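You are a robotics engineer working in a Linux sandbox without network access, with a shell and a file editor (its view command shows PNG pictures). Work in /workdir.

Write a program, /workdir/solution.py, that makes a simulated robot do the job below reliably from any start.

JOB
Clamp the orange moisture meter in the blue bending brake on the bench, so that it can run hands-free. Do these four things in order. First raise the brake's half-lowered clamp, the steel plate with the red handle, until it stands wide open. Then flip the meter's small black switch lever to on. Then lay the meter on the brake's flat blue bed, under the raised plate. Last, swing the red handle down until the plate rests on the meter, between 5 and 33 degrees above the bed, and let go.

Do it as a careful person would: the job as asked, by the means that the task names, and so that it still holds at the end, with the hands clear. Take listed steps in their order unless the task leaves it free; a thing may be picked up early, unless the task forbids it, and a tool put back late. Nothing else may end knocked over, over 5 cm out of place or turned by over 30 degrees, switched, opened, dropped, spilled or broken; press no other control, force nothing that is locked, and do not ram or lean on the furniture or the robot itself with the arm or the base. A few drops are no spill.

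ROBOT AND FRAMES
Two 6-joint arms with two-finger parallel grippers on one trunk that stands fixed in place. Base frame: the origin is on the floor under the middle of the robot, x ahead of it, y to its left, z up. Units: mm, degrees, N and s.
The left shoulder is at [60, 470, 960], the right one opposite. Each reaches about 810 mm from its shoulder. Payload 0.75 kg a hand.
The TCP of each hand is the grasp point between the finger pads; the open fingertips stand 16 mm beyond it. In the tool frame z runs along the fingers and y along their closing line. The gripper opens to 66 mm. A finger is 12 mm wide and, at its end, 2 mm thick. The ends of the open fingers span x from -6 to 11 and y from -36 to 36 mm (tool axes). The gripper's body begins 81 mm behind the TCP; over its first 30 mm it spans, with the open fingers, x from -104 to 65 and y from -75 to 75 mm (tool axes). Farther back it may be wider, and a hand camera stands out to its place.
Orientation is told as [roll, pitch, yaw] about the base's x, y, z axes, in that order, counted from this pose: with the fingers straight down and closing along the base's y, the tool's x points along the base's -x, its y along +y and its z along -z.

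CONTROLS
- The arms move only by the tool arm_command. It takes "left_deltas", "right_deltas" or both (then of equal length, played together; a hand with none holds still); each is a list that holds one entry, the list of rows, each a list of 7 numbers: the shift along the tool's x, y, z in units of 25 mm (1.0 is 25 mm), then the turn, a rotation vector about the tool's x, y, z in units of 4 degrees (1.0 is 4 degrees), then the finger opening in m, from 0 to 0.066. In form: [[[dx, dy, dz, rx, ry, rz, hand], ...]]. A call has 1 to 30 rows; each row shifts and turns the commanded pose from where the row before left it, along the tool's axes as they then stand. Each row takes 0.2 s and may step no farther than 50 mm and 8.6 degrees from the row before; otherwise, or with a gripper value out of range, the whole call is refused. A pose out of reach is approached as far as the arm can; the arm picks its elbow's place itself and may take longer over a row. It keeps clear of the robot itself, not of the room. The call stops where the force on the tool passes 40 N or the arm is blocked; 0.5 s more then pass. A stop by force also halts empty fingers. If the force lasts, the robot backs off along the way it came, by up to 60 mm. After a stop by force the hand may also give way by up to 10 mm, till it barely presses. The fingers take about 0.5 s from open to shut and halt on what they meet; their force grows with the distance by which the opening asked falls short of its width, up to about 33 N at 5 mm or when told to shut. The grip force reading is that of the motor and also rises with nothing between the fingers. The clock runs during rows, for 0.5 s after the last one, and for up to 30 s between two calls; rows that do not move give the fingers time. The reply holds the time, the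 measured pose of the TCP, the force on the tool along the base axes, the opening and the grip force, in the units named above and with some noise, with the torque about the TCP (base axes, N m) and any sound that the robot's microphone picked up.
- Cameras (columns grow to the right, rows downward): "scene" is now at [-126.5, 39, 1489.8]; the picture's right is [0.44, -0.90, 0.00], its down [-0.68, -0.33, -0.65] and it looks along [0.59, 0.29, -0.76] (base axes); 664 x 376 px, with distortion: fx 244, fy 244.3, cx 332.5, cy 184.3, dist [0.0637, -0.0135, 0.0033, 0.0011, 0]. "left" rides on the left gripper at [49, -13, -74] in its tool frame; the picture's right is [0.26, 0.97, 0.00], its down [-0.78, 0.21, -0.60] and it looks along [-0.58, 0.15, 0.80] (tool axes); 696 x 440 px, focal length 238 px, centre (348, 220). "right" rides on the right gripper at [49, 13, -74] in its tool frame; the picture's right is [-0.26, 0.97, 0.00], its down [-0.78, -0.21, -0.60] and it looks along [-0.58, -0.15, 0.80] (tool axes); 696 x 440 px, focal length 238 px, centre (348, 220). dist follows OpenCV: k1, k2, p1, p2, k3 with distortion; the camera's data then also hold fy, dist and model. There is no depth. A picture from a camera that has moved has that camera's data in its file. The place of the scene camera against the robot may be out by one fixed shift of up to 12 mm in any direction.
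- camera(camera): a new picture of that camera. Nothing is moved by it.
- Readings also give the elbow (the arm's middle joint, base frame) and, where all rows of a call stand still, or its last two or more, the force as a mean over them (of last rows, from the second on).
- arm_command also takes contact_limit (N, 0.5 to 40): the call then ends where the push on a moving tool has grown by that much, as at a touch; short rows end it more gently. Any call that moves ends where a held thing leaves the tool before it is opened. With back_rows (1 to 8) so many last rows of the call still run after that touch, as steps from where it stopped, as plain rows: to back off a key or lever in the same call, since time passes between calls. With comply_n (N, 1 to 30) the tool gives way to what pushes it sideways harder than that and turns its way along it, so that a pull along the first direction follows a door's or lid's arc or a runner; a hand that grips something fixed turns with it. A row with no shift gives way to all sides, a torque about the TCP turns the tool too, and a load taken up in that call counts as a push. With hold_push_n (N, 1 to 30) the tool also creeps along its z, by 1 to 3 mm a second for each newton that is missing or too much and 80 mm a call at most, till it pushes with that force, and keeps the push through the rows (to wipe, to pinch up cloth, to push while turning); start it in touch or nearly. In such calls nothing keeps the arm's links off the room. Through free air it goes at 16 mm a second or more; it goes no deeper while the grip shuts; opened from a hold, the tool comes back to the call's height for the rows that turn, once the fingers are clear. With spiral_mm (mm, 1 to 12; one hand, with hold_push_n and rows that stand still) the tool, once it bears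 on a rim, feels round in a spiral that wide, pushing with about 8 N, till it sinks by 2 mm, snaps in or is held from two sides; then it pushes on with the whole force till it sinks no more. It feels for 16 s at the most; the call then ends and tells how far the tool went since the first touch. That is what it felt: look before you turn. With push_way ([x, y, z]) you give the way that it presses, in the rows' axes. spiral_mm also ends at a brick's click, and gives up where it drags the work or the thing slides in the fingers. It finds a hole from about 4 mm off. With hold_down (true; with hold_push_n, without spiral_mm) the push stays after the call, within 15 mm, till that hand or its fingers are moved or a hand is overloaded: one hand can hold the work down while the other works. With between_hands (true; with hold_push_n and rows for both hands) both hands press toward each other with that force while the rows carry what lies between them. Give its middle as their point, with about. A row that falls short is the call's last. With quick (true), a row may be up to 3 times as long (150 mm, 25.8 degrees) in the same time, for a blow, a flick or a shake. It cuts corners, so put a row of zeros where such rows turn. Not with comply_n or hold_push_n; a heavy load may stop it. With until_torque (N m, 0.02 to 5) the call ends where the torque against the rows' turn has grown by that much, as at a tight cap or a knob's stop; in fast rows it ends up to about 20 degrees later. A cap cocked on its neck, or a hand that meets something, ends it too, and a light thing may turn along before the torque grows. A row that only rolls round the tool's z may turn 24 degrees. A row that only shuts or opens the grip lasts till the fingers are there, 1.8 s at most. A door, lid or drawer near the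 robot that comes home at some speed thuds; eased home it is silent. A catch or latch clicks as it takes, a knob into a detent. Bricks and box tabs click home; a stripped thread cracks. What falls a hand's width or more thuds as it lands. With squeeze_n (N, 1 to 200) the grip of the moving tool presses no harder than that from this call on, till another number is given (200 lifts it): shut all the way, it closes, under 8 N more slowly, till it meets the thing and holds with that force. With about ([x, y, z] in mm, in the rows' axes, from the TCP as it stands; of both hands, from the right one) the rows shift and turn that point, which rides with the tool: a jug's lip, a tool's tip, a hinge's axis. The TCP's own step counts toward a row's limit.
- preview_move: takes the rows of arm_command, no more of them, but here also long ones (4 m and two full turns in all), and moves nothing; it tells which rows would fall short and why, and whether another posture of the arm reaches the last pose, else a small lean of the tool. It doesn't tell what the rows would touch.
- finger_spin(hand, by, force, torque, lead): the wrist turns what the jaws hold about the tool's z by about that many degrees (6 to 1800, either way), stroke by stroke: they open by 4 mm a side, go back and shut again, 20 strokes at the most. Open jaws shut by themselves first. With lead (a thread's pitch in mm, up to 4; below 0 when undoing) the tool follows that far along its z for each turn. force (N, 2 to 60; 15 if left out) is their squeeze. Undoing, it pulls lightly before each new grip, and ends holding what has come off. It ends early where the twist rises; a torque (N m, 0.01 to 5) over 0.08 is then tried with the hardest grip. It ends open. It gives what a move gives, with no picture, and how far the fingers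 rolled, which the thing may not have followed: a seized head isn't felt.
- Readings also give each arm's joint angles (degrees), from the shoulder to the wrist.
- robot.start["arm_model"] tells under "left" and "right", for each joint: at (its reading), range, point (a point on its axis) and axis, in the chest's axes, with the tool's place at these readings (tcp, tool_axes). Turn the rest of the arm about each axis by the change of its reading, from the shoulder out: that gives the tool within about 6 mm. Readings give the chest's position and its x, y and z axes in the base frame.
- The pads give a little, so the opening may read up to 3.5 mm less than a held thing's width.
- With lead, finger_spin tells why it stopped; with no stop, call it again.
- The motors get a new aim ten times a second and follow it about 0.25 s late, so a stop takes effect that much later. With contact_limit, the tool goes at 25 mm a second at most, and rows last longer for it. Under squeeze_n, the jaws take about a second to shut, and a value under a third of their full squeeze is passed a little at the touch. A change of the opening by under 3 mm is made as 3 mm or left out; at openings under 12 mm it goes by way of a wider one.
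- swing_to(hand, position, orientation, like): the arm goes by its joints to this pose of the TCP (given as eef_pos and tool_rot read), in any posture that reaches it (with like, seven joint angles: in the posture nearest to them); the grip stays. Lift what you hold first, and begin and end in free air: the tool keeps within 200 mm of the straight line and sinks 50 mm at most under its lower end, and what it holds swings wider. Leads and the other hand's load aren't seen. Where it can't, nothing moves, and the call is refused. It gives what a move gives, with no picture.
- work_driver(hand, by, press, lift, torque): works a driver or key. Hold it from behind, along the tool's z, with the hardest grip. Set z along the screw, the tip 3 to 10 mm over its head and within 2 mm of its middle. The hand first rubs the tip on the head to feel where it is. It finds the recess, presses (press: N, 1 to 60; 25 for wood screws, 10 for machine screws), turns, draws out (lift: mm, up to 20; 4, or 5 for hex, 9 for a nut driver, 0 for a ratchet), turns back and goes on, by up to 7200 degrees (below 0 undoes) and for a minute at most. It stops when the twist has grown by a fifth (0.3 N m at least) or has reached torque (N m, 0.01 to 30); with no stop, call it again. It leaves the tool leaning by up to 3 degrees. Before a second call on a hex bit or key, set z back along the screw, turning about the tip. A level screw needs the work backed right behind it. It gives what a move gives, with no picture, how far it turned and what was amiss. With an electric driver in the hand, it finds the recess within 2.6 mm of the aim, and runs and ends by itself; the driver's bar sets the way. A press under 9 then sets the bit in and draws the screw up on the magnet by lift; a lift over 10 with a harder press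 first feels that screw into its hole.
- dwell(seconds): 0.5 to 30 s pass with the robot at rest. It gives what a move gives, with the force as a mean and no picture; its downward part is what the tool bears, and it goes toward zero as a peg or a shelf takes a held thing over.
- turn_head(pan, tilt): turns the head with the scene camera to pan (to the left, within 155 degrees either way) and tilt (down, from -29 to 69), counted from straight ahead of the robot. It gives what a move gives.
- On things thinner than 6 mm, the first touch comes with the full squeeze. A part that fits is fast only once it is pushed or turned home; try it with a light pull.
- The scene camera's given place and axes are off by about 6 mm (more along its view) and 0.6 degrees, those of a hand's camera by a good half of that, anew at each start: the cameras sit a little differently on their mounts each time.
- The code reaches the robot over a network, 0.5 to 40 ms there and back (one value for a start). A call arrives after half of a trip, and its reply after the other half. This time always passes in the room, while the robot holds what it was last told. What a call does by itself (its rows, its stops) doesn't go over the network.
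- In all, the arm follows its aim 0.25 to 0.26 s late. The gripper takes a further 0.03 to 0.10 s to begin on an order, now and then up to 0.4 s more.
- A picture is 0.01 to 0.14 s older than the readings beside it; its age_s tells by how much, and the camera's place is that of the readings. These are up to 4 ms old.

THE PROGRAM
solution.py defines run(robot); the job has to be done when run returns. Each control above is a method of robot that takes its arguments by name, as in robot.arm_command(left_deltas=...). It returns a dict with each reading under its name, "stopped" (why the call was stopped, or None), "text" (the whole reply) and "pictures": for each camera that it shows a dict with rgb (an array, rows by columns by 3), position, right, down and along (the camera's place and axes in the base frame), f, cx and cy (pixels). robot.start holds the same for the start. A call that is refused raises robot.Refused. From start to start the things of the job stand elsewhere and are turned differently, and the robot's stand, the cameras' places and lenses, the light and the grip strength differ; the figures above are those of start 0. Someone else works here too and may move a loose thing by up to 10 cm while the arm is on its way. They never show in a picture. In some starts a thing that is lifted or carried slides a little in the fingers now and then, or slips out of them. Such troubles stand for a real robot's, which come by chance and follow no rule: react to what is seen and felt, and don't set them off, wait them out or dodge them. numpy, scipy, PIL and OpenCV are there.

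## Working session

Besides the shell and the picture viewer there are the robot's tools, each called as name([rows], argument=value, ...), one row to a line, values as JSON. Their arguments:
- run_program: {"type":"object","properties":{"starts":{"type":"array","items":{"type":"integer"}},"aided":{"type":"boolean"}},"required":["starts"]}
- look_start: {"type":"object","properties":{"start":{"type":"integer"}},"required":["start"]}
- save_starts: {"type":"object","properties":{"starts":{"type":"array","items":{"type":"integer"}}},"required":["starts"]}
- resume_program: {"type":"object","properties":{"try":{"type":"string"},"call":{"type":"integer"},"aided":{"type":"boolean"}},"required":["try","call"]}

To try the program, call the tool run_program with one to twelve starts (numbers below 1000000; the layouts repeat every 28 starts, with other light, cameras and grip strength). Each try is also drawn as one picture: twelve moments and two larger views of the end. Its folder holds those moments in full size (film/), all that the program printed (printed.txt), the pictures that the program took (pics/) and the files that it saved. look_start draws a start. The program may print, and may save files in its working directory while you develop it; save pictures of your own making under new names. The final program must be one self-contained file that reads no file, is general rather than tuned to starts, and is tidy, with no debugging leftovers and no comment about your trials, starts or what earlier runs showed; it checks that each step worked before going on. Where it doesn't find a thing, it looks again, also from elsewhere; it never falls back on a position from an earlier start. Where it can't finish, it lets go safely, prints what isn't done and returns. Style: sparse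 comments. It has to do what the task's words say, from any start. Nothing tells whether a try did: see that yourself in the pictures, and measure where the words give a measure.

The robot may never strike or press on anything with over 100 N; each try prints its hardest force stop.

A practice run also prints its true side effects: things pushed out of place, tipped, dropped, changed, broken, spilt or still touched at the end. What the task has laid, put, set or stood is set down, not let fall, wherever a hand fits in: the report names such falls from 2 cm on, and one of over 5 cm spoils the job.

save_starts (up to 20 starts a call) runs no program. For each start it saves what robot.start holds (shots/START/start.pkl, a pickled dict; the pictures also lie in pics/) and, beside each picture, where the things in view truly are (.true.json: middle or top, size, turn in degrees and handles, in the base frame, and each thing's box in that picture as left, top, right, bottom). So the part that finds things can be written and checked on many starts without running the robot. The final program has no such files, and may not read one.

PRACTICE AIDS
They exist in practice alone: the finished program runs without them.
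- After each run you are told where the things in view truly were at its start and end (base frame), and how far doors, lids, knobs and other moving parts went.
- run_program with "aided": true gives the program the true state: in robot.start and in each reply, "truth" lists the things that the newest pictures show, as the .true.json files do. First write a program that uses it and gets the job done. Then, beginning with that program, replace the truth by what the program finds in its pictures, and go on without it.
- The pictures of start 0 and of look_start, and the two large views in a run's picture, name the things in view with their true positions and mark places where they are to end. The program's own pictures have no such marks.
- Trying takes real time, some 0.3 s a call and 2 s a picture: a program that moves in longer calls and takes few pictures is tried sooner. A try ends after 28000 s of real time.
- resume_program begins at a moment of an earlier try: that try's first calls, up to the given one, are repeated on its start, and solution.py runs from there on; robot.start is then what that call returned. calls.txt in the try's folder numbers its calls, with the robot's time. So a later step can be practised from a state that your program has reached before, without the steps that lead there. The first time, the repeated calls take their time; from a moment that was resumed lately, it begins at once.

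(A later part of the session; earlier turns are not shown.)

run_program(starts=[300,301,302,303,304,305,306,307,308,309,310,311])

```text
start 300: the program ran to its end; ended at 281 s after 141 calls; force stops 0; side effects: none; picture: runs/037_start300/film.png
truly, at the start (base frame, mm): flashing brake clamp middle [570.0, 120.0, 1035.0], turned to 35.0 degrees (shut 0.0, open 85.0); moisture meter power switch middle [417.0, -77.0, 904.0], turned to -0.0 degrees (shut 0.0, open 50.0); moisture meter middle [449.0, -52.0, 874.0], turned -52.0 degrees; flashing brake bed top [570.0, 55.0, 960.0], turned 0.0 degrees; emergency light cord middle [565.0, 363.0, 1117.0]; anchors tilt bin middle [488.0, 217.0, 1321.0], turned to -0.0 degrees (shut 0.0, open 42.0); duct fan wheel middle [577.0, 570.0, 960.0], turned to -0.0 degrees (shut 0.0, open 360.0); duct fan power switch middle [580.0, 686.0, 907.0], turned to -0.0 degrees (shut 0.0, open 50.0); barb tees tilt bin middle [612.0, 217.0, 1321.0], turned to -0.0 degrees (shut 0.0, open 42.0)
truly, at the end (base frame, mm): flashing brake clamp middle [570.0, 108.0, 1015.0], turned to 19.1 degrees (shut 0.0, open 85.0); moisture meter power switch middle [541.0, 20.0, 1004.0], turned to 49.9 degrees (shut 0.0, open 50.0); moisture meter middle [555.0, 45.0, 974.0], turned -30.0 degrees; flashing brake bed top [570.0, 55.0, 960.0], turned 0.0 degrees; anchors tilt bin middle [488.0, 217.0, 1321.0], turned to -0.0 degrees (shut 0.0, open 42.0)
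truly, parts that move: flashing brake clamp turns from 0 (shut) to 85 (open) degrees: 35 at the start, 19.1 to 85 on the way, 19.1 at the end; moisture meter power switch turns from 0 (shut) to 50 (open) degrees: -0 at the start, -0 to 49.9 on the way, 49.9 at the end; anchors tilt bin turns from 0 (shut) to 42 (open) degrees: -0 at the start, -0 to -0 on the way, -0 at the end; duct fan wheel turns from 0 (shut) to 360 (open) degrees: -0 at the start, -0 to -0 on the way, -0 at the end; duct fan power switch turns from 0 (shut) to 50 (open) degrees: -0 at the start, -0 to -0 on the way, -0 at the end; barb tees tilt bin turns from 0 (shut) to 42 (open) degrees: -0 at the start, -0 to -0 on the way, -0 at the end; flashing brake apron lever turns from 0 (shut) to 92 (open) degrees: -0 at the start, -0 to -0 on the way, -0 at the end; clamps tilt bin turns from 0 (shut) to 42 (open) degrees: -0 at the start, -0 to -0 on the way, -0 at the end
Done: the meter is on, and the plate rests on it at 19 degrees.

start 301: the program ran to its end; ended at 306 s after 156 calls; force stops 0; side effects: none; picture: runs/037_start301/film.png
truly, at the start (base frame, mm): flashing brake clamp middle [570.0, 220.0, 1035.0], turned to 35.0 degrees (shut 0.0, open 85.0); moisture meter power switch middle [366.0, 21.0, 904.0], turned to -0.0 degrees (shut 0.0, open 50.0); moisture meter middle [379.0, 60.0, 874.0], turned -19.0 degrees; flashing brake bed top [570.0, 155.0, 960.0], turned 0.0 degrees; emergency light cord middle [565.0, 463.0, 1117.0]; anchors tilt bin middle [487.0, 317.0, 1321.0], turned to -0.0 degrees (shut 0.0, open 42.0); duct fan wheel middle [577.0, 670.0, 960.0], turned to -0.0 degrees (shut 0.0, open 360.0); barb tees tilt bin middle [612.0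, 317.0, 1321.0], turned to -0.0 degrees (shut 0.0, open 42.0)
truly, at the end (base frame, mm): flashing brake clamp middle [570.0, 207.0, 1013.0], turned to 18.0 degrees (shut 0.0, open 85.0); moisture meter power switch middle [494.0, 137.0, 1004.0], turned to 50.0 degrees (shut 0.0, open 50.0); moisture meter middle [518.0, 151.0, 974.0], turned -60.0 degrees; anchors tilt bin middle [487.0, 317.0, 1321.0], turned to -0.0 degrees (shut 0.0, open 42.0)
truly, parts that move: flashing brake clamp turns from 0 (shut) to 85 (open) degrees: 35 at the start, 18 to 85 on the way, 18 at the end; moisture meter power switch turns from 0 (shut) to 50 (open) degrees: -0 at the start, -0 to 50 on the way, 50 at the end; anchors tilt bin turns from 0 (shut) to 42 (open) degrees: -0 at the start, -0 to -0 on the way, -0 at the end; duct fan wheel turns from 0 (shut) to 360 (open) degrees: -0 at the start, -0 to -0 on the way, -0 at the end; barb tees tilt bin turns from 0 (shut) to 42 (open) degrees: -0 at the start, -0 to -0 on the way, -0 at the end; flashing brake apron lever turns from 0 (shut) to 92 (open) degrees: -0 at the start, -0 to -0 on the way, -0 at the end; clamps tilt bin turns from 0 (shut) to 42 (open) degrees: -0 at the start, -0 to -0 on the way, -0 at the end; flashing strip leg turns from 0 (shut) to 110 (open) degrees: 0 at the start, 0 to 0 on the way, 0 at the end
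Done: the meter is on, and the plate rests on it at 18 degrees.

start 302: the program ran to its end; ended at 327 s after 166 calls; force stops 0; side effects: none; picture: runs/037_start302/film.png
truly, at the start (base frame, mm): flashing brake clamp middle [570.0, 120.0, 1035.0], turned to 35.0 degrees (shut 0.0, open 85.0); moisture meter power switch middle [409.0, -69.0, 904.0], turned to -0.0 degrees (shut 0.0, open 50.0); moisture meter middle [444.0, -48.0, 874.0], turned -58.0 degrees; flashing brake bed top [570.0, 55.0, 960.0], turned 0.0 degrees; emergency light cord middle [565.0, 363.0, 1117.0]; duct fan wheel middle [577.0, 570.0, 960.0], turned to -0.0 degrees (shut 0.0, open 360.0); anchors tilt bin middle [488.0, 217.0, 1321.0], turned to -0.0 degrees (shut 0.0, open 42.0); duct fan power switch middle [580.0, 686.0, 907.0], turned to -0.0 degrees (shut 0.0, open 50.0); barb tees tilt bin middle [612.0, 217.0, 1321.0], turned to -0.0 degrees (shut 0.0, open 42.0)
truly, at the end (base frame, mm): flashing brake clamp middle [570.0, 106.0, 1011.0], turned to 16.4 degrees (shut 0.0, open 85.0); moisture meter power switch middle [514.0, 29.0, 1004.0], turned to 50.0 degrees (shut 0.0, open 50.0); moisture meter middle [538.0, 43.0, 974.0], turned -60.0 degrees; flashing brake bed top [570.0, 55.0, 960.0], turned 0.0 degrees; anchors tilt bin middle [488.0, 217.0, 1321.0], turned to -0.0 degrees (shut 0.0, open 42.0)
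truly, parts that move: flashing brake clamp turns from 0 (shut) to 85 (open) degrees: 35 at the start, 16.4 to 85 on the way, 16.4 at the end; moisture meter power switch turns from 0 (shut) to 50 (open) degrees: -0 at the start, -0 to 50 on the way, 50 at the end; duct fan wheel turns from 0 (shut) to 360 (open) degrees: -0 at the start, -0 to -0 on the way, -0 at the end; anchors tilt bin turns from 0 (shut) to 42 (open) degrees: -0 at the start, -0 to -0 on the way, -0 at the end; duct fan power switch turns from 0 (shut) to 50 (open) degrees: -0 at the start, -0 to -0 on the way, -0 at the end; barb tees tilt bin turns from 0 (shut) to 42 (open) degrees: -0 at the start, -0 to -0 on the way, -0 at the end; flashing brake apron lever turns from 0 (shut) to 92 (open) degrees: -0 at the start, -0 to -0 on the way, -0 at the end; clamps tilt bin turns from 0 (shut) to 42 (open) degrees: -0 at the start, -0 to -0 on the way, -0 at the end
Done: the meter is on, and the plate rests on it at 16 degrees.

start 303: the program ran to its end; ended at 264 s after 137 calls; force stops 0; side effects: none; picture: runs/037_start303/film.png
truly, at the start (base frame, mm): flashing brake clamp middle [570.0, 120.0, 1035.0], turned to 35.0 degrees (shut 0.0, open 85.0); moisture meter power switch middle [427.0, -77.0, 904.0], turned to -0.0 degrees (shut 0.0, open 50.0); moisture meter middle [429.0, -37.0, 874.0], turned -3.0 degrees; flashing brake bed top [570.0, 55.0, 960.0], turned 0.0 degrees; emergency light cord middle [565.0, 363.0, 1117.0]; anchors tilt bin middle [488.0, 217.0, 1321.0], turned to -0.0 degrees (shut 0.0, open 42.0); duct fan wheel middle [577.0, 570.0, 960.0], turned to -0.0 degrees (shut 0.0, open 360.0); barb tees tilt bin middle [612.0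, 217.0, 1321.0], turned to -0.0 degrees (shut 0.0, open 42.0); duct fan power switch middle [580.0, 686.0, 907.0], turned to -0.0 degrees (shut 0.0, open 50.0)
truly, at the end (base frame, mm): flashing brake clamp middle [570.0, 108.0, 1015.0], turned to 19.2 degrees (shut 0.0, open 85.0); moisture meter power switch middle [530.0, 20.0, 1004.0], turned to 49.8 degrees (shut 0.0, open 50.0); moisture meter middle [542.0, 45.0, 974.0], turned -25.0 degrees; flashing brake bed top [570.0, 55.0, 960.0], turned 0.0 degrees; anchors tilt bin middle [488.0, 217.0, 1321.0], turned to -0.0 degrees (shut 0.0, open 42.0)
truly, parts that move: flashing brake clamp turns from 0 (shut) to 85 (open) degrees: 35 at the start, 19.2 to 85 on the way, 19.2 at the end; moisture meter power switch turns from 0 (shut) to 50 (open) degrees: -0 at the start, -0 to 49.8 on the way, 49.8 at the end; anchors tilt bin turns from 0 (shut) to 42 (open) degrees: -0 at the start, -0 to -0 on the way, -0 at the end; duct fan wheel turns from 0 (shut) to 360 (open) degrees: -0 at the start, -0 to -0 on the way, -0 at the end; barb tees tilt bin turns from 0 (shut) to 42 (open) degrees: -0 at the start, -0 to -0 on the way, -0 at the end; duct fan power switch turns from 0 (shut) to 50 (open) degrees: -0 at the start, -0 to -0 on the way, -0 at the end; flashing brake apron lever turns from 0 (shut) to 92 (open) degrees: -0 at the start, -0 to -0 on the way, -0 at the end; clamps tilt bin turns from 0 (shut) to 42 (open) degrees: -0 at the start, -0 to -0 on the way, -0 at the end
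Done: the meter is on, and the plate rests on it at 19 degrees.

start 304: the program ran to its end; ended at 317 s after 176 calls; force stops 0; side effects: none; picture: runs/037_start304/film.png
truly, at the start (base frame, mm): flashing brake clamp middle [620.0, 170.0, 1035.0], turned to 35.0 degrees (shut 0.0, open 85.0); moisture meter power switch middle [437.0, 25.0, 904.0], turned to -0.0 degrees (shut 0.0, open 50.0); moisture meter middle [476.0, 36.0, 874.0], turned -75.0 degrees; flashing brake bed top [620.0, 105.0, 960.0], turned 0.0 degrees; emergency light cord middle [615.0, 413.0, 1117.0]; anchors tilt bin middle [538.0, 267.0, 1321.0], turned to -0.0 degrees (shut 0.0, open 42.0); duct fan wheel middle [627.0, 620.0, 960.0], turned to -0.0 degrees (shut 0.0, open 360.0); barb tees tilt bin middle [663.0, 267.0, 1321.0], turned to -0.0 degrees (shut 0.0, open 42.0)
truly, at the end (base frame, mm): flashing brake clamp middle [620.0, 157.0, 1014.0], turned to 18.5 degrees (shut 0.0, open 85.0); moisture meter power switch middle [550.0, 68.0, 1004.0], turned to 49.9 degrees (shut 0.0, open 50.0); moisture meter middle [564.0, 92.0, 974.0], turned -30.0 degrees; anchors tilt bin middle [538.0, 267.0, 1321.0], turned to -0.0 degrees (shut 0.0, open 42.0)
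truly, parts that move: flashing brake clamp turns from 0 (shut) to 85 (open) degrees: 35 at the start, 18.5 to 85 on the way, 18.5 at the end; moisture meter power switch turns from 0 (shut) to 50 (open) degrees: -0 at the start, -0 to 49.9 on the way, 49.9 at the end; anchors tilt bin turns from 0 (shut) to 42 (open) degrees: -0 at the start, -0 to -0 on the way, -0 at the end; duct fan wheel turns from 0 (shut) to 360 (open) degrees: -0 at the start, -0 to -0 on the way, -0 at the end; barb tees tilt bin turns from 0 (shut) to 42 (open) degrees: -0 at the start, -0 to -0 on the way, -0 at the end; flashing brake apron lever turns from 0 (shut) to 92 (open) degrees: -0 at the start, -0 to -0 on the way, -0 at the end; clamps tilt bin turns from 0 (shut) to 42 (open) degrees: -0 at the start, -0 to -0 on the way, -0 at the end; flashing strip leg turns from 0 (shut) to 110 (open) degrees: 0 at the start, 0 to 0 on the way, 0 at the end
Done: the meter is on, and the plate rests on it at 18 degrees.

start 305: the program ran to its end; ended at 380 s after 183 calls; force stops 0; side effects: none; picture: runs/037_start305/film.png
truly, at the start (base frame, mm): flashing brake clamp middle [570.0, 120.0, 1035.0], turned to 35.0 degrees (shut 0.0, open 85.0); moisture meter power switch middle [359.0, -69.0, 904.0], turned to -0.0 degrees (shut 0.0, open 50.0); moisture meter middle [392.0, -46.0, 874.0], turned -56.0 degrees; flashing brake bed top [570.0, 55.0, 960.0], turned 0.0 degrees; emergency light cord middle [565.0, 363.0, 1117.0]; duct fan wheel middle [577.0, 570.0, 960.0], turned to -0.0 degrees (shut 0.0, open 360.0); anchors tilt bin middle [488.0, 217.0, 1321.0], turned to -0.0 degrees (shut 0.0, open 42.0); duct fan power switch middle [580.0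, 686.0, 907.0], turned to -0.0 degrees (shut 0.0, open 50.0); barb tees tilt bin middle [612.0, 217.0, 1321.0], turned to -0.0 degrees (shut 0.0, open 42.0)
truly, at the end (base frame, mm): flashing brake clamp middle [570.0, 106.0, 1011.0], turned to 16.2 degrees (shut 0.0, open 85.0); moisture meter power switch middle [540.0, 28.0, 1004.0], turned to 50.0 degrees (shut 0.0, open 50.0); moisture meter middle [565.0, 42.0, 974.0], turned -59.0 degrees; flashing brake bed top [570.0, 55.0, 960.0], turned 0.0 degrees; anchors tilt bin middle [488.0, 217.0, 1321.0], turned to -0.0 degrees (shut 0.0, open 42.0)
truly, parts that move: flashing brake clamp turns from 0 (shut) to 85 (open) degrees: 35 at the start, 16.2 to 85 on the way, 16.2 at the end; moisture meter power switch turns from 0 (shut) to 50 (open) degrees: -0 at the start, -0 to 50 on the way, 50 at the end; duct fan wheel turns from 0 (shut) to 360 (open) degrees: -0 at the start, -0 to -0 on the way, -0 at the end; anchors tilt bin turns from 0 (shut) to 42 (open) degrees: -0 at the start, -0 to -0 on the way, -0 at the end; duct fan power switch turns from 0 (shut) to 50 (open) degrees: -0 at the start, -0 to -0 on the way, -0 at the end; barb tees tilt bin turns from 0 (shut) to 42 (open) degrees: -0 at the start, -0 to -0 on the way, -0 at the end; flashing brake apron lever turns from 0 (shut) to 92 (open) degrees: -0 at the start, -0 to -0 on the way, -0 at the end; clamps tilt bin turns from 0 (shut) to 42 (open) degrees: -0 at the start, -0 to -0 on the way, -0 at the end
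Trying again: the meter isn't where it was.
Done: the meter is on, and the plate rests on it at 16 degrees.

start 306: the program ran to its end; ended at 239 s after 119 calls; force stops 0; side effects: none; picture: runs/037_start306/film.png
truly, at the start (base frame, mm): flashing brake clamp middle [570.0, 120.0, 1035.0], turned to 35.0 degrees (shut 0.0, open 85.0); moisture meter power switch middle [349.0, 29.0, 904.0], turned to -0.0 degrees (shut 0.0, open 50.0); moisture meter middle [351.0, 69.0, 874.0], turned -3.0 degrees; flashing brake bed top [570.0, 55.0, 960.0], turned 0.0 degrees; emergency light cord middle [565.0, 363.0, 1117.0]; duct fan wheel middle [577.0, 570.0, 960.0], turned to -0.0 degrees (shut 0.0, open 360.0); anchors tilt bin middle [488.0, 217.0, 1321.0], turned to -0.0 degrees (shut 0.0, open 42.0); duct fan power switch middle [580.0, 686.0, 907.0], turned to -0.0 degrees (shut 0.0, open 50.0); barb tees tilt bin middle [612.0, 217.0, 1321.0], turned to -0.0 degrees (shut 0.0, open 42.0)
truly, at the end (base frame, mm): flashing brake clamp middle [570.0, 108.0, 1015.0], turned to 19.3 degrees (shut 0.0, open 85.0); moisture meter power switch middle [502.0, 20.0, 1004.0], turned to 49.9 degrees (shut 0.0, open 50.0); moisture meter middle [514.0, 45.0, 974.0], turned -25.0 degrees; flashing brake bed top [570.0, 55.0, 960.0], turned 0.0 degrees; anchors tilt bin middle [488.0, 217.0, 1321.0], turned to -0.0 degrees (shut 0.0, open 42.0)
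truly, parts that move: flashing brake clamp turns from 0 (shut) to 85 (open) degrees: 35 at the start, 19.2 to 85 on the way, 19.3 at the end; moisture meter power switch turns from 0 (shut) to 50 (open) degrees: -0 at the start, -0 to 49.9 on the way, 49.9 at the end; duct fan wheel turns from 0 (shut) to 360 (open) degrees: -0 at the start, -0 to -0 on the way, -0 at the end; anchors tilt bin turns from 0 (shut) to 42 (open) degrees: -0 at the start, -0 to -0 on the way, -0 at the end; duct fan power switch turns from 0 (shut) to 50 (open) degrees: -0 at the start, -0 to -0 on the way, -0 at the end; barb tees tilt bin turns from 0 (shut) to 42 (open) degrees: -0 at the start, -0 to -0 on the way, -0 at the end; flashing brake apron lever turns from 0 (shut) to 92 (open) degrees: -0 at the start, -0 to -0 on the way, -0 at the end; clamps tilt bin turns from 0 (shut) to 42 (open) degrees: -0 at the start, -0 to -0 on the way, -0 at the end
Done: the meter is on, and the plate rests on it at 19 degrees.

start 307: the program ran to its end; ended at 385 s after 185 calls; force stops 0; side effects: none; picture: runs/037_start307/film.png
truly, at the start (base frame, mm): flashing brake clamp middle [570.0, 120.0, 1035.0], turned to 35.0 degrees (shut 0.0, open 85.0); moisture meter power switch middle [378.0, 1.0, 904.0], turned to -0.0 degrees (shut 0.0, open 50.0); moisture meter middle [416.0, -13.0, 874.0], turned -110.0 degrees; flashing brake bed top [570.0, 55.0, 960.0], turned 0.0 degrees; emergency light cord middle [565.0, 363.0, 1117.0]; duct fan wheel middle [577.0, 570.0, 960.0], turned to -0.0 degrees (shut 0.0, open 360.0); anchors tilt bin middle [488.0, 217.0, 1321.0], turned to -0.0 degrees (shut 0.0, open 42.0); duct fan power switch middle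 [580.0, 686.0, 907.0], turned to -0.0 degrees (shut 0.0, open 50.0); barb tees tilt bin middle [612.0, 217.0, 1321.0], turned to -0.0 degrees (shut 0.0, open 42.0)
truly, at the end (base frame, mm): flashing brake clamp middle [570.0, 106.0, 1011.0], turned to 15.9 degrees (shut 0.0, open 85.0); moisture meter power switch middle [502.0, 28.0, 1004.0], turned to 50.0 degrees (shut 0.0, open 50.0); moisture meter middle [526.0, 42.0, 974.0], turned -61.0 degrees; flashing brake bed top [570.0, 55.0, 960.0], turned 0.0 degrees; anchors tilt bin middle [488.0, 217.0, 1321.0], turned to -0.0 degrees (shut 0.0, open 42.0)
truly, parts that move: flashing brake clamp turns from 0 (shut) to 85 (open) degrees: 35 at the start, 15.9 to 85 on the way, 15.9 at the end; moisture meter power switch turns from 0 (shut) to 50 (open) degrees: -0 at the start, -0 to 50 on the way, 50 at the end; duct fan wheel turns from 0 (shut) to 360 (open) degrees: -0 at the start, -0 to -0 on the way, -0 at the end; anchors tilt bin turns from 0 (shut) to 42 (open) degrees: -0 at the start, -0 to -0 on the way, -0 at the end; duct fan power switch turns from 0 (shut) to 50 (open) degrees: -0 at the start, -0 to -0 on the way, -0 at the end; barb tees tilt bin turns from 0 (shut) to 42 (open) degrees: -0 at the start, -0 to -0 on the way, -0 at the end; flashing brake apron lever turns from 0 (shut) to 92 (open) degrees: -0 at the start, -0 to -0 on the way, -0 at the end; clamps tilt bin turns from 0 (shut) to 42 (open) degrees: -0 at the start, -0 to -0 on the way, -0 at the end
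Trying again: the meter isn't where it was.
Done: the meter is on, and the plate rests on it at 16 degrees.

start 308: the program ran to its end; ended at 510 s after 220 calls; force stops 0; side effects: none; picture: runs/037_start308/film.png
truly, at the start (base frame, mm): flashing brake clamp middle [570.0, 170.0, 1035.0], turned to 35.0 degrees (shut 0.0, open 85.0); moisture meter power switch middle [394.0, -25.0, 904.0], turned to -0.0 degrees (shut 0.0, open 50.0); moisture meter middle [431.0, -8.0, 874.0], turned -66.0 degrees; flashing brake bed top [570.0, 105.0, 960.0], turned 0.0 degrees; emergency light cord middle [565.0, 413.0, 1117.0]; anchors tilt bin middle [487.0, 267.0, 1321.0], turned to -0.0 degrees (shut 0.0, open 42.0); duct fan wheel middle [577.0, 620.0, 960.0], turned to -0.0 degrees (shut 0.0, open 360.0); barb tees tilt bin middle [612.0, 267.0, 1321.0], turned to -0.0 degrees (shut 0.0, open 42.0)
truly, at the end (base frame, mm): flashing brake clamp middle [570.0, 156.0, 1012.0], turned to 17.1 degrees (shut 0.0, open 85.0); moisture meter power switch middle [502.0, 78.0, 1004.0], turned to 50.0 degrees (shut 0.0, open 50.0); moisture meter middle [525.0, 94.0, 974.0], turned -55.0 degrees; flashing brake bed top [570.0, 105.0, 960.0], turned 0.0 degrees; anchors tilt bin middle [487.0, 267.0, 1321.0], turned to -0.0 degrees (shut 0.0, open 42.0)
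truly, parts that move: flashing brake clamp turns from 0 (shut) to 85 (open) degrees: 35 at the start, 17.1 to 85 on the way, 17.1 at the end; moisture meter power switch turns from 0 (shut) to 50 (open) degrees: -0 at the start, -0 to 50 on the way, 50 at the end; anchors tilt bin turns from 0 (shut) to 42 (open) degrees: -0 at the start, -0 to -0 on the way, -0 at the end; duct fan wheel turns from 0 (shut) to 360 (open) degrees: -0 at the start, -0 to -0 on the way, -0 at the end; barb tees tilt bin turns from 0 (shut) to 42 (open) degrees: -0 at the start, -0 to -0 on the way, -0 at the end; flashing brake apron lever turns from 0 (shut) to 92 (open) degrees: -0 at the start, -0 to -0 on the way, -0 at the end; clamps tilt bin turns from 0 (shut) to 42 (open) degrees: -0 at the start, -0 to -0 on the way, -0 at the end; flashing strip leg turns from 0 (shut) to 110 (open) degrees: 0 at the start, 0 to 0 on the way, 0 at the end
Trying again: the meter isn't where it was.
Trying again: the meter slipped out of the fingers.
Trying again: the hand's camera doesn't show the clamp.
Trying again: the hand's camera doesn't show the clamp.
Trying again: the hand's camera doesn't show the clamp.
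Trying again: the hand's camera doesn't show the clamp.
Done: the meter is on, and the plate rests on it at 17 degrees.

start 309: the program ran to its end; ended at 298 s after 164 calls; force stops 2, the hardest at 40 N; side effects: none; picture: runs/037_start309/film.png
truly, at the start (base frame, mm): flashing brake clamp middle [570.0, 120.0, 1035.0], turned to 35.0 degrees (shut 0.0, open 85.0); moisture meter power switch middle [376.0, -76.0, 904.0], turned to -0.0 degrees (shut 0.0, open 50.0); moisture meter middle [397.0, -40.0, 874.0], turned -31.0 degrees; flashing brake bed top [570.0, 55.0, 960.0], turned 0.0 degrees; emergency light cord middle [565.0, 363.0, 1117.0]; anchors tilt bin middle [488.0, 217.0, 1321.0], turned to -0.0 degrees (shut 0.0, open 42.0); duct fan wheel middle [577.0, 570.0, 960.0], turned to -0.0 degrees (shut 0.0, open 360.0); barb tees tilt bin middle [612.0, 217.0, 1321.0], turned to -0.0 degrees (shut 0.0, open 42.0); duct fan power switch middle [580.0, 686.0, 907.0], turned to -0.0 degrees (shut 0.0, open 50.0)
truly, at the end (base frame, mm): flashing brake clamp middle [570.0, 108.0, 1015.0], turned to 19.3 degrees (shut 0.0, open 85.0); moisture meter power switch middle [519.0, 20.0, 1004.0], turned to 50.0 degrees (shut 0.0, open 50.0); moisture meter middle [531.0, 46.0, 974.0], turned -25.0 degrees; flashing brake bed top [570.0, 55.0, 960.0], turned 0.0 degrees; anchors tilt bin middle [488.0, 217.0, 1321.0], turned to -0.0 degrees (shut 0.0, open 42.0)
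truly, parts that move: flashing brake clamp turns from 0 (shut) to 85 (open) degrees: 35 at the start, 19.3 to 85 on the way, 19.3 at the end; moisture meter power switch turns from 0 (shut) to 50 (open) degrees: -0 at the start, -0 to 50 on the way, 50 at the end; anchors tilt bin turns from 0 (shut) to 42 (open) degrees: -0 at the start, -0 to -0 on the way, -0 at the end; duct fan wheel turns from 0 (shut) to 360 (open) degrees: -0 at the start, -0 to -0 on the way, -0 at the end; barb tees tilt bin turns from 0 (shut) to 42 (open) degrees: -0 at the start, -0 to -0 on the way, -0 at the end; duct fan power switch turns from 0 (shut) to 50 (open) degrees: -0 at the start, -0 to -0 on the way, -0 at the end; flashing brake apron lever turns from 0 (shut) to 92 (open) degrees: -0 at the start, -0 to -0 on the way, -0 at the end; clamps tilt bin turns from 0 (shut) to 42 (open) degrees: -0 at the start, -0 to -0 on the way, -0 at the end
Done: the meter is on, and the plate rests on it at 19 degrees.

start 310: the program ran to its end; ended at 331 s after 189 calls; force stops 0; side effects: none; picture: runs/037_start310/film.png
truly, at the start (base frame, mm): flashing brake clamp middle [570.0, 170.0, 1035.0], turned to 35.0 degrees (shut 0.0, open 85.0); moisture meter power switch middle [408.0, 36.0, 904.0], turned to -0.0 degrees (shut 0.0, open 50.0); moisture meter middle [394.0, -2.0, 874.0], turned 160.0 degrees; flashing brake bed top [570.0, 105.0, 960.0], turned 0.0 degrees; emergency light cord middle [565.0, 413.0, 1117.0]; anchors tilt bin middle [487.0, 267.0, 1321.0], turned to -0.0 degrees (shut 0.0, open 42.0); duct fan wheel middle [577.0, 620.0, 960.0], turned to -0.0 degrees (shut 0.0, open 360.0); barb tees tilt bin middle [612.0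, 267.0, 1321.0], turned to -0.0 degrees (shut 0.0, open 42.0)
truly, at the end (base frame, mm): flashing brake clamp middle [570.0, 157.0, 1013.0], turned to 17.7 degrees (shut 0.0, open 85.0); moisture meter power switch middle [494.0, 76.0, 1004.0], turned to 50.0 degrees (shut 0.0, open 50.0); moisture meter middle [516.0, 94.0, 974.0], turned -50.0 degrees; flashing brake bed top [570.0, 105.0, 960.0], turned 0.0 degrees; anchors tilt bin middle [487.0, 267.0, 1321.0], turned to -0.0 degrees (shut 0.0, open 42.0)
truly, parts that move: flashing brake clamp turns from 0 (shut) to 85 (open) degrees: 35 at the start, 17.7 to 85 on the way, 17.7 at the end; moisture meter power switch turns from 0 (shut) to 50 (open) degrees: -0 at the start, -0 to 50 on the way, 50 at the end; anchors tilt bin turns from 0 (shut) to 42 (open) degrees: -0 at the start, -0 to -0 on the way, -0 at the end; duct fan wheel turns from 0 (shut) to 360 (open) degrees: -0 at the start, -0 to -0 on the way, -0 at the end; barb tees tilt bin turns from 0 (shut) to 42 (open) degrees: -0 at the start, -0 to -0 on the way, -0 at the end; flashing brake apron lever turns from 0 (shut) to 92 (open) degrees: -0 at the start, -0 to -0 on the way, -0 at the end; clamps tilt bin turns from 0 (shut) to 42 (open) degrees: -0 at the start, -0 to -0 on the way, -0 at the end; flashing strip leg turns from 0 (shut) to 110 (open) degrees: 0 at the start, 0 to 0 on the way, 0 at the end
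Done: the meter is on, and the plate rests on it at 18 degrees.

start 311: the program ran to its end; ended at 279 s after 143 calls; force stops 1, the hardest at 40 N; side effects: none; picture: runs/037_start311/film.png
truly, at the start (base frame, mm): flashing brake clamp middle [570.0, 170.0, 1035.0], turned to 35.0 degrees (shut 0.0, open 85.0); moisture meter power switch middle [340.0, 3.0, 904.0], turned to -0.0 degrees (shut 0.0, open 50.0); moisture meter middle [380.0, 2.0, 874.0], turned -91.0 degrees; flashing brake bed top [570.0, 105.0, 960.0], turned 0.0 degrees; emergency light cord middle [565.0, 413.0, 1117.0]; anchors tilt bin middle [487.0, 267.0, 1321.0], turned to -0.0 degrees (shut 0.0, open 42.0); duct fan wheel middle [577.0, 620.0, 960.0], turned to -0.0 degrees (shut 0.0, open 360.0); barb tees tilt bin middle [612.0, 267.0, 1321.0], turned to -0.0 degrees (shut 0.0, open 42.0)
truly, at the end (base frame, mm): flashing brake clamp middle [570.0, 157.0, 1015.0], turned to 19.0 degrees (shut 0.0, open 85.0); moisture meter power switch middle [512.0, 69.0, 1004.0], turned to 49.9 degrees (shut 0.0, open 50.0); moisture meter middle [524.0, 94.0, 974.0], turned -25.0 degrees; flashing brake bed top [570.0, 105.0, 960.0], turned 0.0 degrees; anchors tilt bin middle [487.0, 267.0, 1321.0], turned to -0.0 degrees (shut 0.0, open 42.0)
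truly, parts that move: flashing brake clamp turns from 0 (shut) to 85 (open) degrees: 35 at the start, 19 to 85 on the way, 19 at the end; moisture meter power switch turns from 0 (shut) to 50 (open) degrees: -0 at the start, -0 to 49.9 on the way, 49.9 at the end; anchors tilt bin turns from 0 (shut) to 42 (open) degrees: -0 at the start, -0 to -0 on the way, -0 at the end; duct fan wheel turns from 0 (shut) to 360 (open) degrees: -0 at the start, -0 to -0 on the way, -0 at the end; barb tees tilt bin turns from 0 (shut) to 42 (open) degrees: -0 at the start, -0 to -0 on the way, -0 at the end; flashing brake apron lever turns from 0 (shut) to 92 (open) degrees: -0 at the start, -0 to -0 on the way, -0 at the end; clamps tilt bin turns from 0 (shut) to 42 (open) degrees: -0 at the start, -0 to -0 on the way, -0 at the end; flashing strip leg turns from 0 (shut) to 110 (open) degrees: 0 at the start, 0 to 0 on the way, 0 at the end
Done: the meter is on, and the plate rests on it at 19 degrees.
```

View /workdir/runs/037_start308/film.png

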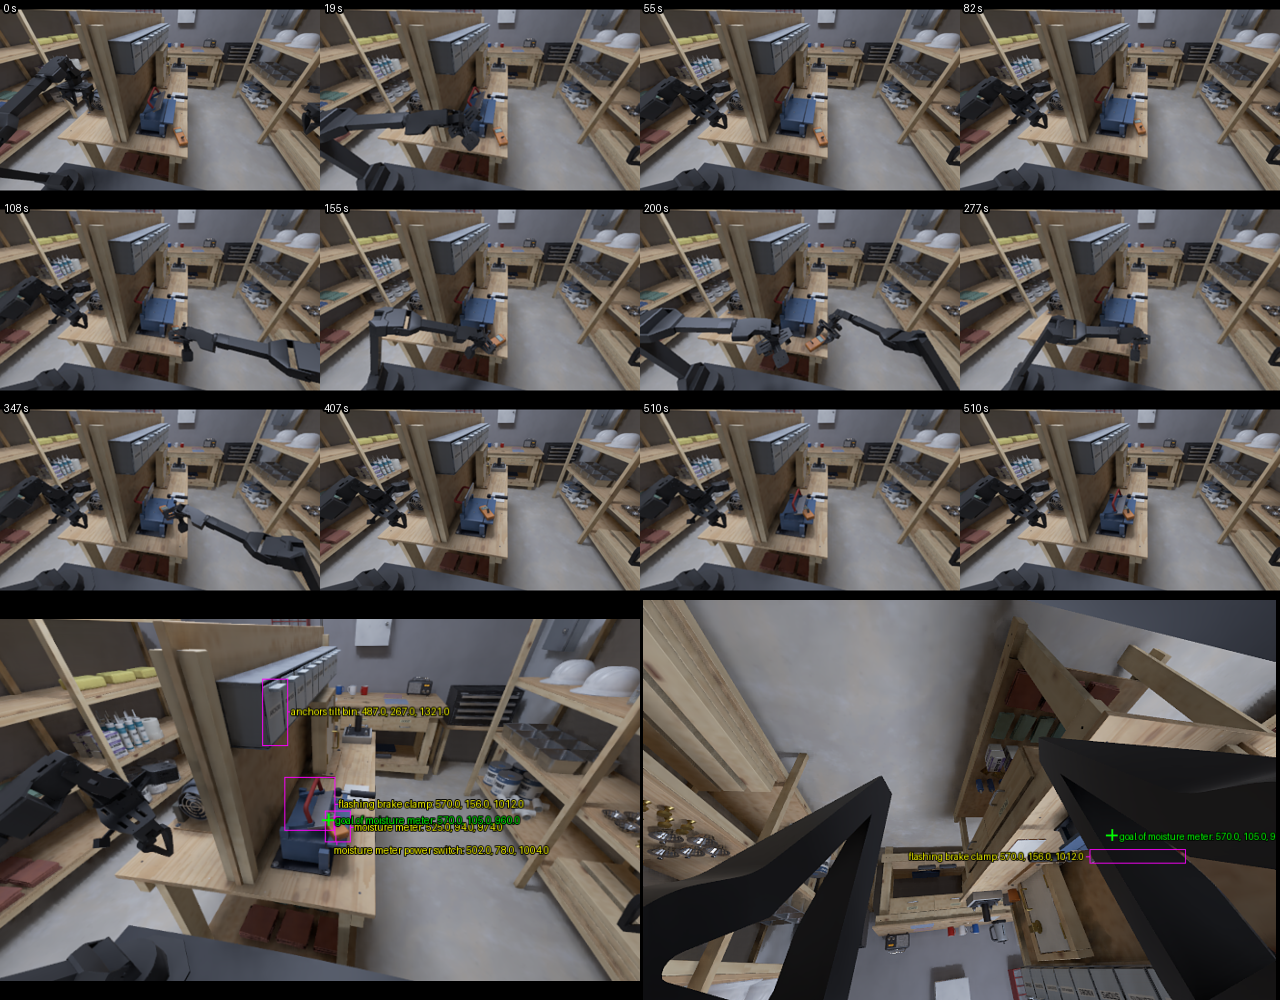

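```bash
cd /workdir && cat src/h_job.py; ls runs/037_start308/pics | grep png | tr '\n' ' '
```

```text
# ---------------------------------------------------------------- the job

PARKED = np.array([25.0, -45.0, 110.0, 0.0, 100.0, 0.0])
HANDLE_GAP = 44.0
WIDE_OPEN = CLAMP_OPEN - 4
METER_FEET = np.array([(x, y, 0) for x in (-22, 22) for y in (-58, 58)], float)
HEAD_VIEWS = ((15, 45), (-10, 45), (40, 45), (15, 25), (-35, 30), (60, 30))


def hover(tool):
    """The pose before a grasp, with the fingertips just above the case."""
    return shifted(backed(tool, 26), UP * 26 * (1 + tool[2, 2]))


class Job:
    def __init__(self, robot):
        self.rig = Rig(robot)
        self.arms = list(self.rig.arms.values())
        self.sight = Sight(self.rig)
        self.plan = Planner(self.rig, self.sight)
        self.holder = self.grasp = self.held = None
        self.raised = False
        self.misled = 0
        for arm in self.arms:
            self.sight.calibrate(arm, robot.start["pictures"][arm.side])

    # ---- getting about and finding things

    def travel(self, arm, goal):
        """Go through free air to a tool pose or to joint angles."""
        for _ in range(6):
            q = arm.solve(goal)[0] if goal.ndim == 2 else goal
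            if not arm.follow(*self.plan.arm_route(arm, q)):
                return
        raise Trouble(f"the {arm.side} arm is held up on its way")

    def park(self, *busy):
        for arm in self.arms:
            if arm not in busy and np.abs(arm.q - PARKED).max() > 8:
                self.travel(arm, PARKED)

    @staticmethod
    def withdraw(arm):
        arm.straight(backed(arm.pose, 55))
        arm.set_grip(OPEN)

    def free_hands(self):
        """Let go of everything, the meter only where it lies, and take the arms out of the way."""
        for arm in self.arms:
            if arm.grip < OPEN and arm is not self.holder:
                self.withdraw(arm)
        self.park(self.holder)
        if self.held is not None:
            self.set_down(self.sight.beneath(self.sight.meter))
        elif self.holder:
            self.let_go()
        self.park()

    def find_brake(self):
        if self.sight.find_brake(self.sight.scene_view()):
            return
        for pan, tilt in HEAD_VIEWS:
            self.rig.call("turn_head", pan=pan, tilt=tilt)
            if self.sight.find_brake(self.sight.scene_view()):
                return
        raise Trouble("the brake is not to be seen")

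    def find_meter(self):
        """Seek the meter anew, unless a hand's camera has corrected the scene camera twice running."""
        sight = self.sight
        if self.misled > 1 or sight.survey().meter_clear:
            return
        self.park()
        if sight.survey().meter_clear:
            return
        for arm, tool in self.plan.lookouts():
            self.park(arm)
            self.travel(arm, tool)
            if sight.look(arm).meter_clear:
                return
        raise Trouble("the meter is not to be seen")

    # ---- the clamp

    def handle(self, angle):
        return self.sight.brake @ handle_pose(angle)

    def take_handle(self):
        sight = self.sight
        arm = max(self.arms, key=lambda arm: arm.solve(self.handle(np.linspace(10, 90, 9)))[1].min())
        self.park()
        self.travel(arm, backed(self.handle(sight.angle), 90))
        for back in (45, 28):
            fit = sight.look_at_clamp(arm, 2)
            if not fit.clamp_clear:
                raise Trouble("the hand's camera doesn't show the clamp")
            if fit.meter_gone and sight.on_bed(sight.meter) and sight.angle > WIDE_OPEN:
                raise Trouble("the meter is no longer on the bed")
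            arm.straight(backed(self.handle(sight.angle), back), within=3)
        arm.set_grip(HANDLE_GAP)
        arm.straight(self.handle(sight.angle), pace=10, within=3.5)
        return arm

    def turn_clamp(self, arm, stop):
        """Turn the clamp by its handle till it meets what stops it near this angle; tells where it then stands."""
        def turned():
            _, y, z = apply(inverse(self.sight.brake @ clamp_frame(0)), arm.pose[:3, 3])
            return np.degrees(np.arctan2(z, -y))

        aim = angle = self.sight.angle
        offset, way, jams = angle - turned(), np.sign(stop - angle), 0
        while jams < 2 and way * (aim - angle) < 24 and way * (angle - stop) < 7:
            target = aim + way * max(way * (stop - aim), 2.5)
            halted = arm.trace(self.handle(np.linspace(aim, target, 30)), 8, False, self.handle(aim))
            gain = way * (turned() + offset - angle)
            angle += way * gain
            aim = angle if halted else target
            if way * (angle - stop) > -2 and (halted or gain < 1.1):
                break
            jams += bool(halted) and gain < 1.5
        return np.clip(angle - 2 * way, 0, CLAMP_OPEN)

    def swing(self, stop):
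        """Take the handle, turn the clamp to a stop and let go. Gives what the hand's and the scene camera then show."""
        arm = self.take_handle()
        try:
            if 8 < arm.set_grip(0) < 19:
                self.sight.angle = self.turn_clamp(arm, stop)
        finally:
            arm.relax(0.8)
            arm.set_grip(HANDLE_GAP)
        self.withdraw(arm)
        near = self.sight.look_at_clamp(arm, 5)
        self.park()
        far = self.sight.survey()
        if not near.clamp_clear and not far.clamp_clear:
            raise Trouble("the clamp is not to be seen")
        return near, far

    def raise_clamp(self):
        for _ in range(4):
            if self.sight.angle > WIDE_OPEN:
                break
            self.swing(CLAMP_OPEN)
        self.raised = self.sight.angle > WIDE_OPEN - 4
        if not self.raised:
            raise Trouble("the clamp doesn't stand wide open")

    def resting_angle(self):
        """The angle at which the plate meets the meter's case."""
        top = np.stack(np.meshgrid(np.linspace(-22, 22, 9), np.linspace(-59, 59, 25), [28.0]), -1).reshape(-1, 3)
        angles = np.arange(40, 0, -0.25)
        points = apply(inverse(self.sight.brake @ clamp_frame(angles)) @ self.sight.meter, top)
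        return angles[np.argmax(CLAMP_PLATE.distance(points).min(1) < 1.5)]

    def lower_clamp(self):
        resting = self.resting_angle()
        for _ in range(3):
            fits = self.swing(resting)
            if any(fit.meter_gone for fit in fits) or self.sight.angle < resting - 4:
                raise Trouble("the meter is not under the plate")
            if self.sight.angle < resting + 3:
                return
        raise Trouble("the plate doesn't come down on the meter")

    # ---- the meter

    def confirm(self, arm, expected):
        """Look at the meter and make sure that it lies about where it was planned for."""
        fit = self.sight.look(arm)
        distance, angle = gap(self.sight.meter, expected)
        off = distance > 14 or angle > 9
        self.misled = self.misled + 1 if fit.meter_clear and off else 0
        if off or not fit.meter_clear:
            raise Trouble("the meter isn't where it was")

    def straddle(self, arm, grasp):
        """Bring the open fingers down on both sides of the case; tells whether they got there."""
        sight, expected = self.sight, self.sight.meter

        def aside():
            return abs((inverse(sight.meter) @ arm.pose)[0, 3])

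        self.travel(arm, backed(expected @ grasp, VIEW_BACK))
        self.confirm(arm, expected)
        for allowed in np.linspace(2.2, 3.6, 6):
            arm.straight(backed(hover(sight.meter @ grasp), 20))
            arm.straight(hover(sight.meter @ grasp), within=2)
            self.confirm(arm, expected)
            goal = sight.meter @ grasp
            if aside() > allowed:
                arm.straight(hover(goal), within=2)
            if aside() > allowed:
                continue
            arm.press(goal, 7)
            short = gap(arm.pose, goal)[0]
            if short > 3.5 and (short < 10 or aside() < 2.5):
                arm.straight(goal, pace=7, within=3)
            if gap(arm.pose, goal)[0] < 7:
                return True
        arm.straight(backed(goal, VIEW_BACK))
        return False

    def take(self, arm, grasp):
        self.park(arm)
        if not self.straddle(arm, grasp):
            raise Trouble("the fingers don't get down round the meter")
        self.holder, self.grasp = arm, grasp
        if not 49 < arm.set_grip(0) < 60:
            raise Trouble("the meter isn't in the fingers")
        self.held = inverse(arm.pose) @ self.sight.meter
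        self.held[1, 3] = 0.0
        if not self.watch() and not self.watch():
            self.held = None
            raise Trouble("the meter doesn't sit right in the fingers")

    def watch(self):
        """Find how the meter sits in the hand; tells whether the picture showed that."""
        arm = self.holder
        if arm.reading("opening") < 45:
            self.held = None
            raise Trouble("the meter slipped out of the fingers")
        seen = self.sight.look(arm, self.held).meter_clear
        if seen:
            self.held = inverse(arm.pose) @ self.sight.meter
        self.sight.meter = arm.pose @ self.held
        return seen

    def let_go(self):
        arm = self.holder
        arm.relax()
        arm.set_grip(OPEN)
        tool, self.holder, self.held = arm.pose, None, None
        self.sight.meter = self.sight.beneath(self.sight.meter)
        arm.straight(hover(tool), pace=10)
        arm.straight(backed(tool, VIEW_BACK))

    def bearing(self):
        """The hand's pose on a level meter, and by how much the meter hangs down from that level."""
        level = pose(inverse(self.held)[:3, 3], self.grasp[:3, :3])
        return level, -apply(level @ self.held, METER_FEET)[:, 2].min()

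    def convey(self, goal, path=None):
        """Bring the held meter to just above a goal, in stages with a look after each."""
        arm = self.holder
        for _ in range(30):
            if path is None:
                path = self.plan.meter_route(arm, self.grasp, goal)
                if path is None:
                    raise Trouble("there is no free way for the meter")
            level, droop = self.bearing()
            stage, path = shifted(path[:7] @ level, UP * droop), path[7:]
            halted = arm.trace(np.concatenate([line(arm.pose, stage[0])[1:-1], stage]), 11)
            self.watch()
            distance = gap(arm.pose, stage[-1])[0]
            if not len(path) and distance < 14:
                return
            if self.bearing()[0][2, 3] - self.grasp[2, 3] > 12 and self.plan.clear_below(arm, self.grasp):
                self.set_down(self.sight.beneath(self.sight.meter))
                raise Trouble("the meter slid toward the fingertips and was put down")
            if halted or distance > 10:
                path = None
        raise Trouble("the meter doesn't get to its place")

    def level_out(self, goal):
        """Choose the hand's lean that takes out as much of the meter's sag as there is room for at a goal."""
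        level, droop = self.bearing()
        if droop > 5:
            leans = line(level, inverse(self.held))
            room = np.minimum.accumulate(self.plan.ease(self.holder, goal @ leans))
            self.grasp = leans[max((room > LEAST).sum() - 1, 0)]

    def set_down(self, goal):
        arm = self.holder
        self.level_out(goal)
        arm.straight(shifted(goal @ self.bearing()[0], 6 * UP), pace=7, within=3)
        self.watch()
        depth = 2.0
        for _ in range(4):
            halted = arm.press(shifted(goal @ self.bearing()[0], -depth * UP), 5)
            self.watch()
            height = self.sight.meter[2, 3] - goal[2, 3]
            if height < 3:
                break
            depth += 0 if halted else height
        if apply(self.sight.meter, METER_FEET)[:, 2].min() > goal[2, 3] + 8:
            raise Trouble("the meter doesn't get down")
        self.let_go()

    def carry(self, arm, grasp, goal):
        origin, path = self.sight.meter, self.plan.meter_route(arm, grasp, goal)
        if path is None:
            return False
        self.take(arm, grasp)
        try:
            self.convey(goal, path if gap(self.sight.meter, origin)[0] < 6 else None)
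            self.set_down(goal)
        except Trouble as trouble:
            if self.held is None:
                raise
            print(f"Putting the meter back: {trouble}.")
            self.convey(origin)
            self.set_down(origin)
        if not self.sight.look(arm).meter_clear:
            raise Trouble("the meter doesn't lie where it was put")
        return True

    def close_in(self, arm, touch, expected):
        """Bring a hand from its viewpoint close to a pose on the meter."""
        self.confirm(arm, expected)
        arm.straight(backed(self.sight.meter @ touch, 30), within=2.5)
        self.confirm(arm, expected)

    def tow(self, arm, pinch, goal):
        """Take the meter by its lever and draw it along the bench."""
        sight, expected = self.sight, self.sight.meter
        self.park(arm)
        self.travel(arm, backed(expected @ pinch, VIEW_BACK))
        self.close_in(arm, pinch, expected)
        arm.set_grip(PINCH_GAP)
        arm.straight(sight.meter @ pinch, pace=8, within=2.5)
        try:
            if 3 < arm.set_grip(0) < 18:
                arm.press(shifted(goal @ pinch, 2 * UP), 7)
                sight.meter = sight.lay_flat(arm.pose @ inverse(pinch))
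        finally:
            arm.relax()
            arm.set_grip(PINCH_GAP)
        self.withdraw(arm)
        if not sight.look(arm).meter_clear:
            raise Trouble("the meter doesn't lie where it was drawn")
        return True

    def stroke(self, arm, push, step):
        """Push the lever with the shut fingers, steering their tip along its upper end; tells whether it clicked."""
        meter = self.sight.meter
        aim = start = meter @ STROKE[0] @ push
        arm.set_grip(0)
        arm.straight(start, pace=10, within=2)
        self.rig.heard = ""
        for _ in range(int(90 / step)):
            aside, ahead, above = (inverse(meter @ STROKE[0]) @ arm.pose @ inverse(push))[:3, 3]
            if "click" in self.rig.heard or ahead > 46:
                break
            before, aim = aim, shifted(aim, meter[:3, :3] @ np.clip([-0.6 * aside, step, -0.6 * above], -step, step))
            if arm.trace(aim[None], 3 * step, False, before):
                break
        arm.straight(start)
        self.withdraw(arm)
        return "click" in self.rig.heard

    def flip(self, holder, grasp, push):
        """One hand holds the meter on the bench while the other pushes its lever."""
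        sight, pusher = self.sight, self.plan.other(holder)
        self.take(holder, grasp)
        if not sight.lit:
            holder.press(shifted(holder.pose, -4 * UP), 14)
            expected = sight.meter = sight.lay_flat(sight.meter)
            self.travel(pusher, backed(expected @ STROKE[0] @ push, VIEW_BACK))
            for step in (4, 7, 10):
                self.close_in(pusher, STROKE[0] @ push, expected)
                sight.lit = sight.lit or self.stroke(pusher, push, step)
                if sight.lit:
                    break
            self.park(holder)
            self.watch()
        self.let_go()
        if not sight.look(holder).meter_clear:
            raise Trouble("the meter doesn't lie where it was held")
        if not sight.lit:
            self.plan.distrust(push)
        return True

    def laid(self):
        """Whether the meter lies on the bed with its case under the plate and its lever clear of it."""
        if self.sight.meter is None:
            return False
        local = inverse(self.sight.brake) @ self.sight.meter
        lever = np.linalg.norm((apply(local, [(-8, -11, 58), (8, -11, 58)]) - [0, 0, HINGE_Z])[:, 1:], axis=1).min()
        return (self.sight.on_bed(self.sight.meter) and abs(local[0, 3]) < 72 and -160 < local[1, 3] < -120
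                and abs(yaw_of(local)) < 75 and lever > 135 and 11 < self.resting_angle() < 28)

    def work_meter(self):
        """Switch the meter on and lay it on the bed, moving it on the bench where the arms need that."""
        for moves in range(9):
            if self.sight.lit and self.laid():
                return
            options = self.plan.options(self.sight.lit, DETOUR * max(1, moves - 1.5))
            if not any(getattr(self, action)(*arguments) for action, *arguments in options):
                raise Trouble("the meter lies out of reach")
        raise Trouble("the meter isn't switched on and laid on the bed")

    # ---- the whole

    def do(self):
        self.find_brake()
        self.sight.survey()
        troubles = collections.Counter()
        while True:
            try:
                if troubles:
                    self.free_hands()
                self.raise_clamp()
                self.find_meter()
                self.work_meter()
                return self.lower_clamp()
            except Trouble as trouble:
                troubles[str(trouble)] += 1
                if troubles[str(trouble)] > 5 or sum(troubles.values()) > 14:
                    raise
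                print(f"Trying again: {trouble}.")

    def give_up(self, trouble):
        if self.sight.brake is not None:
            try:
                self.free_hands()
            except Trouble as further:
                print(f"The hands are not clear: {further}.")
        steps = {"raising the clamp": self.raised, "switching the meter on": self.sight.lit,
                 "laying the meter on the bed": self.laid(), "lowering the plate onto the meter": False}
        print(f"Stopped because {trouble}. Not done: {', '.join(step for step, done in steps.items() if not done)}.")


def run(robot):
    job = Job(robot)
    try:
        job.do()
    except Trouble as trouble:
        job.give_up(trouble)
    else:
        print(f"Done: the meter is on, and the plate rests on it at {job.sight.angle:.0f} degrees.")
000_left.png 000_right.png 000_scene.png 001_scene.png 002_scene.png 009_left.png 011_left.png 027_left.png 031_scene.png 032_scene.png 035_right.png 038_right.png 042_scene.png 045_right.png 048_right.png 052_right.png 054_right.png 064_scene.png 068_left.png 074_left.png 077_left.png 080_left.png 082_left.png 084_left.png 087_left.png 089_left.png 095_left.png 101_right.png 106_right.png 109_right.png 114_left.png 116_left.png 133_right.png 139_right.png 145_left.png 149_left.png 152_left.png 154_left.png 156_left.png 158_left.png 161_left.png 166_left.png 172_right.png 175_right.png 182_right.png 184_right.png 186_right.png 188_right.png 191_right.png 193_right.png 195_right.png 199_right.png 201_right.png 207_right.png 213_left.png 216_scene.png 219_left.png 223_scene.png 226_left.png 230_scene.png 233_left.png 237_scene.png 240_left.png 242_left.png 254_left.png 258_scene.png 
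```

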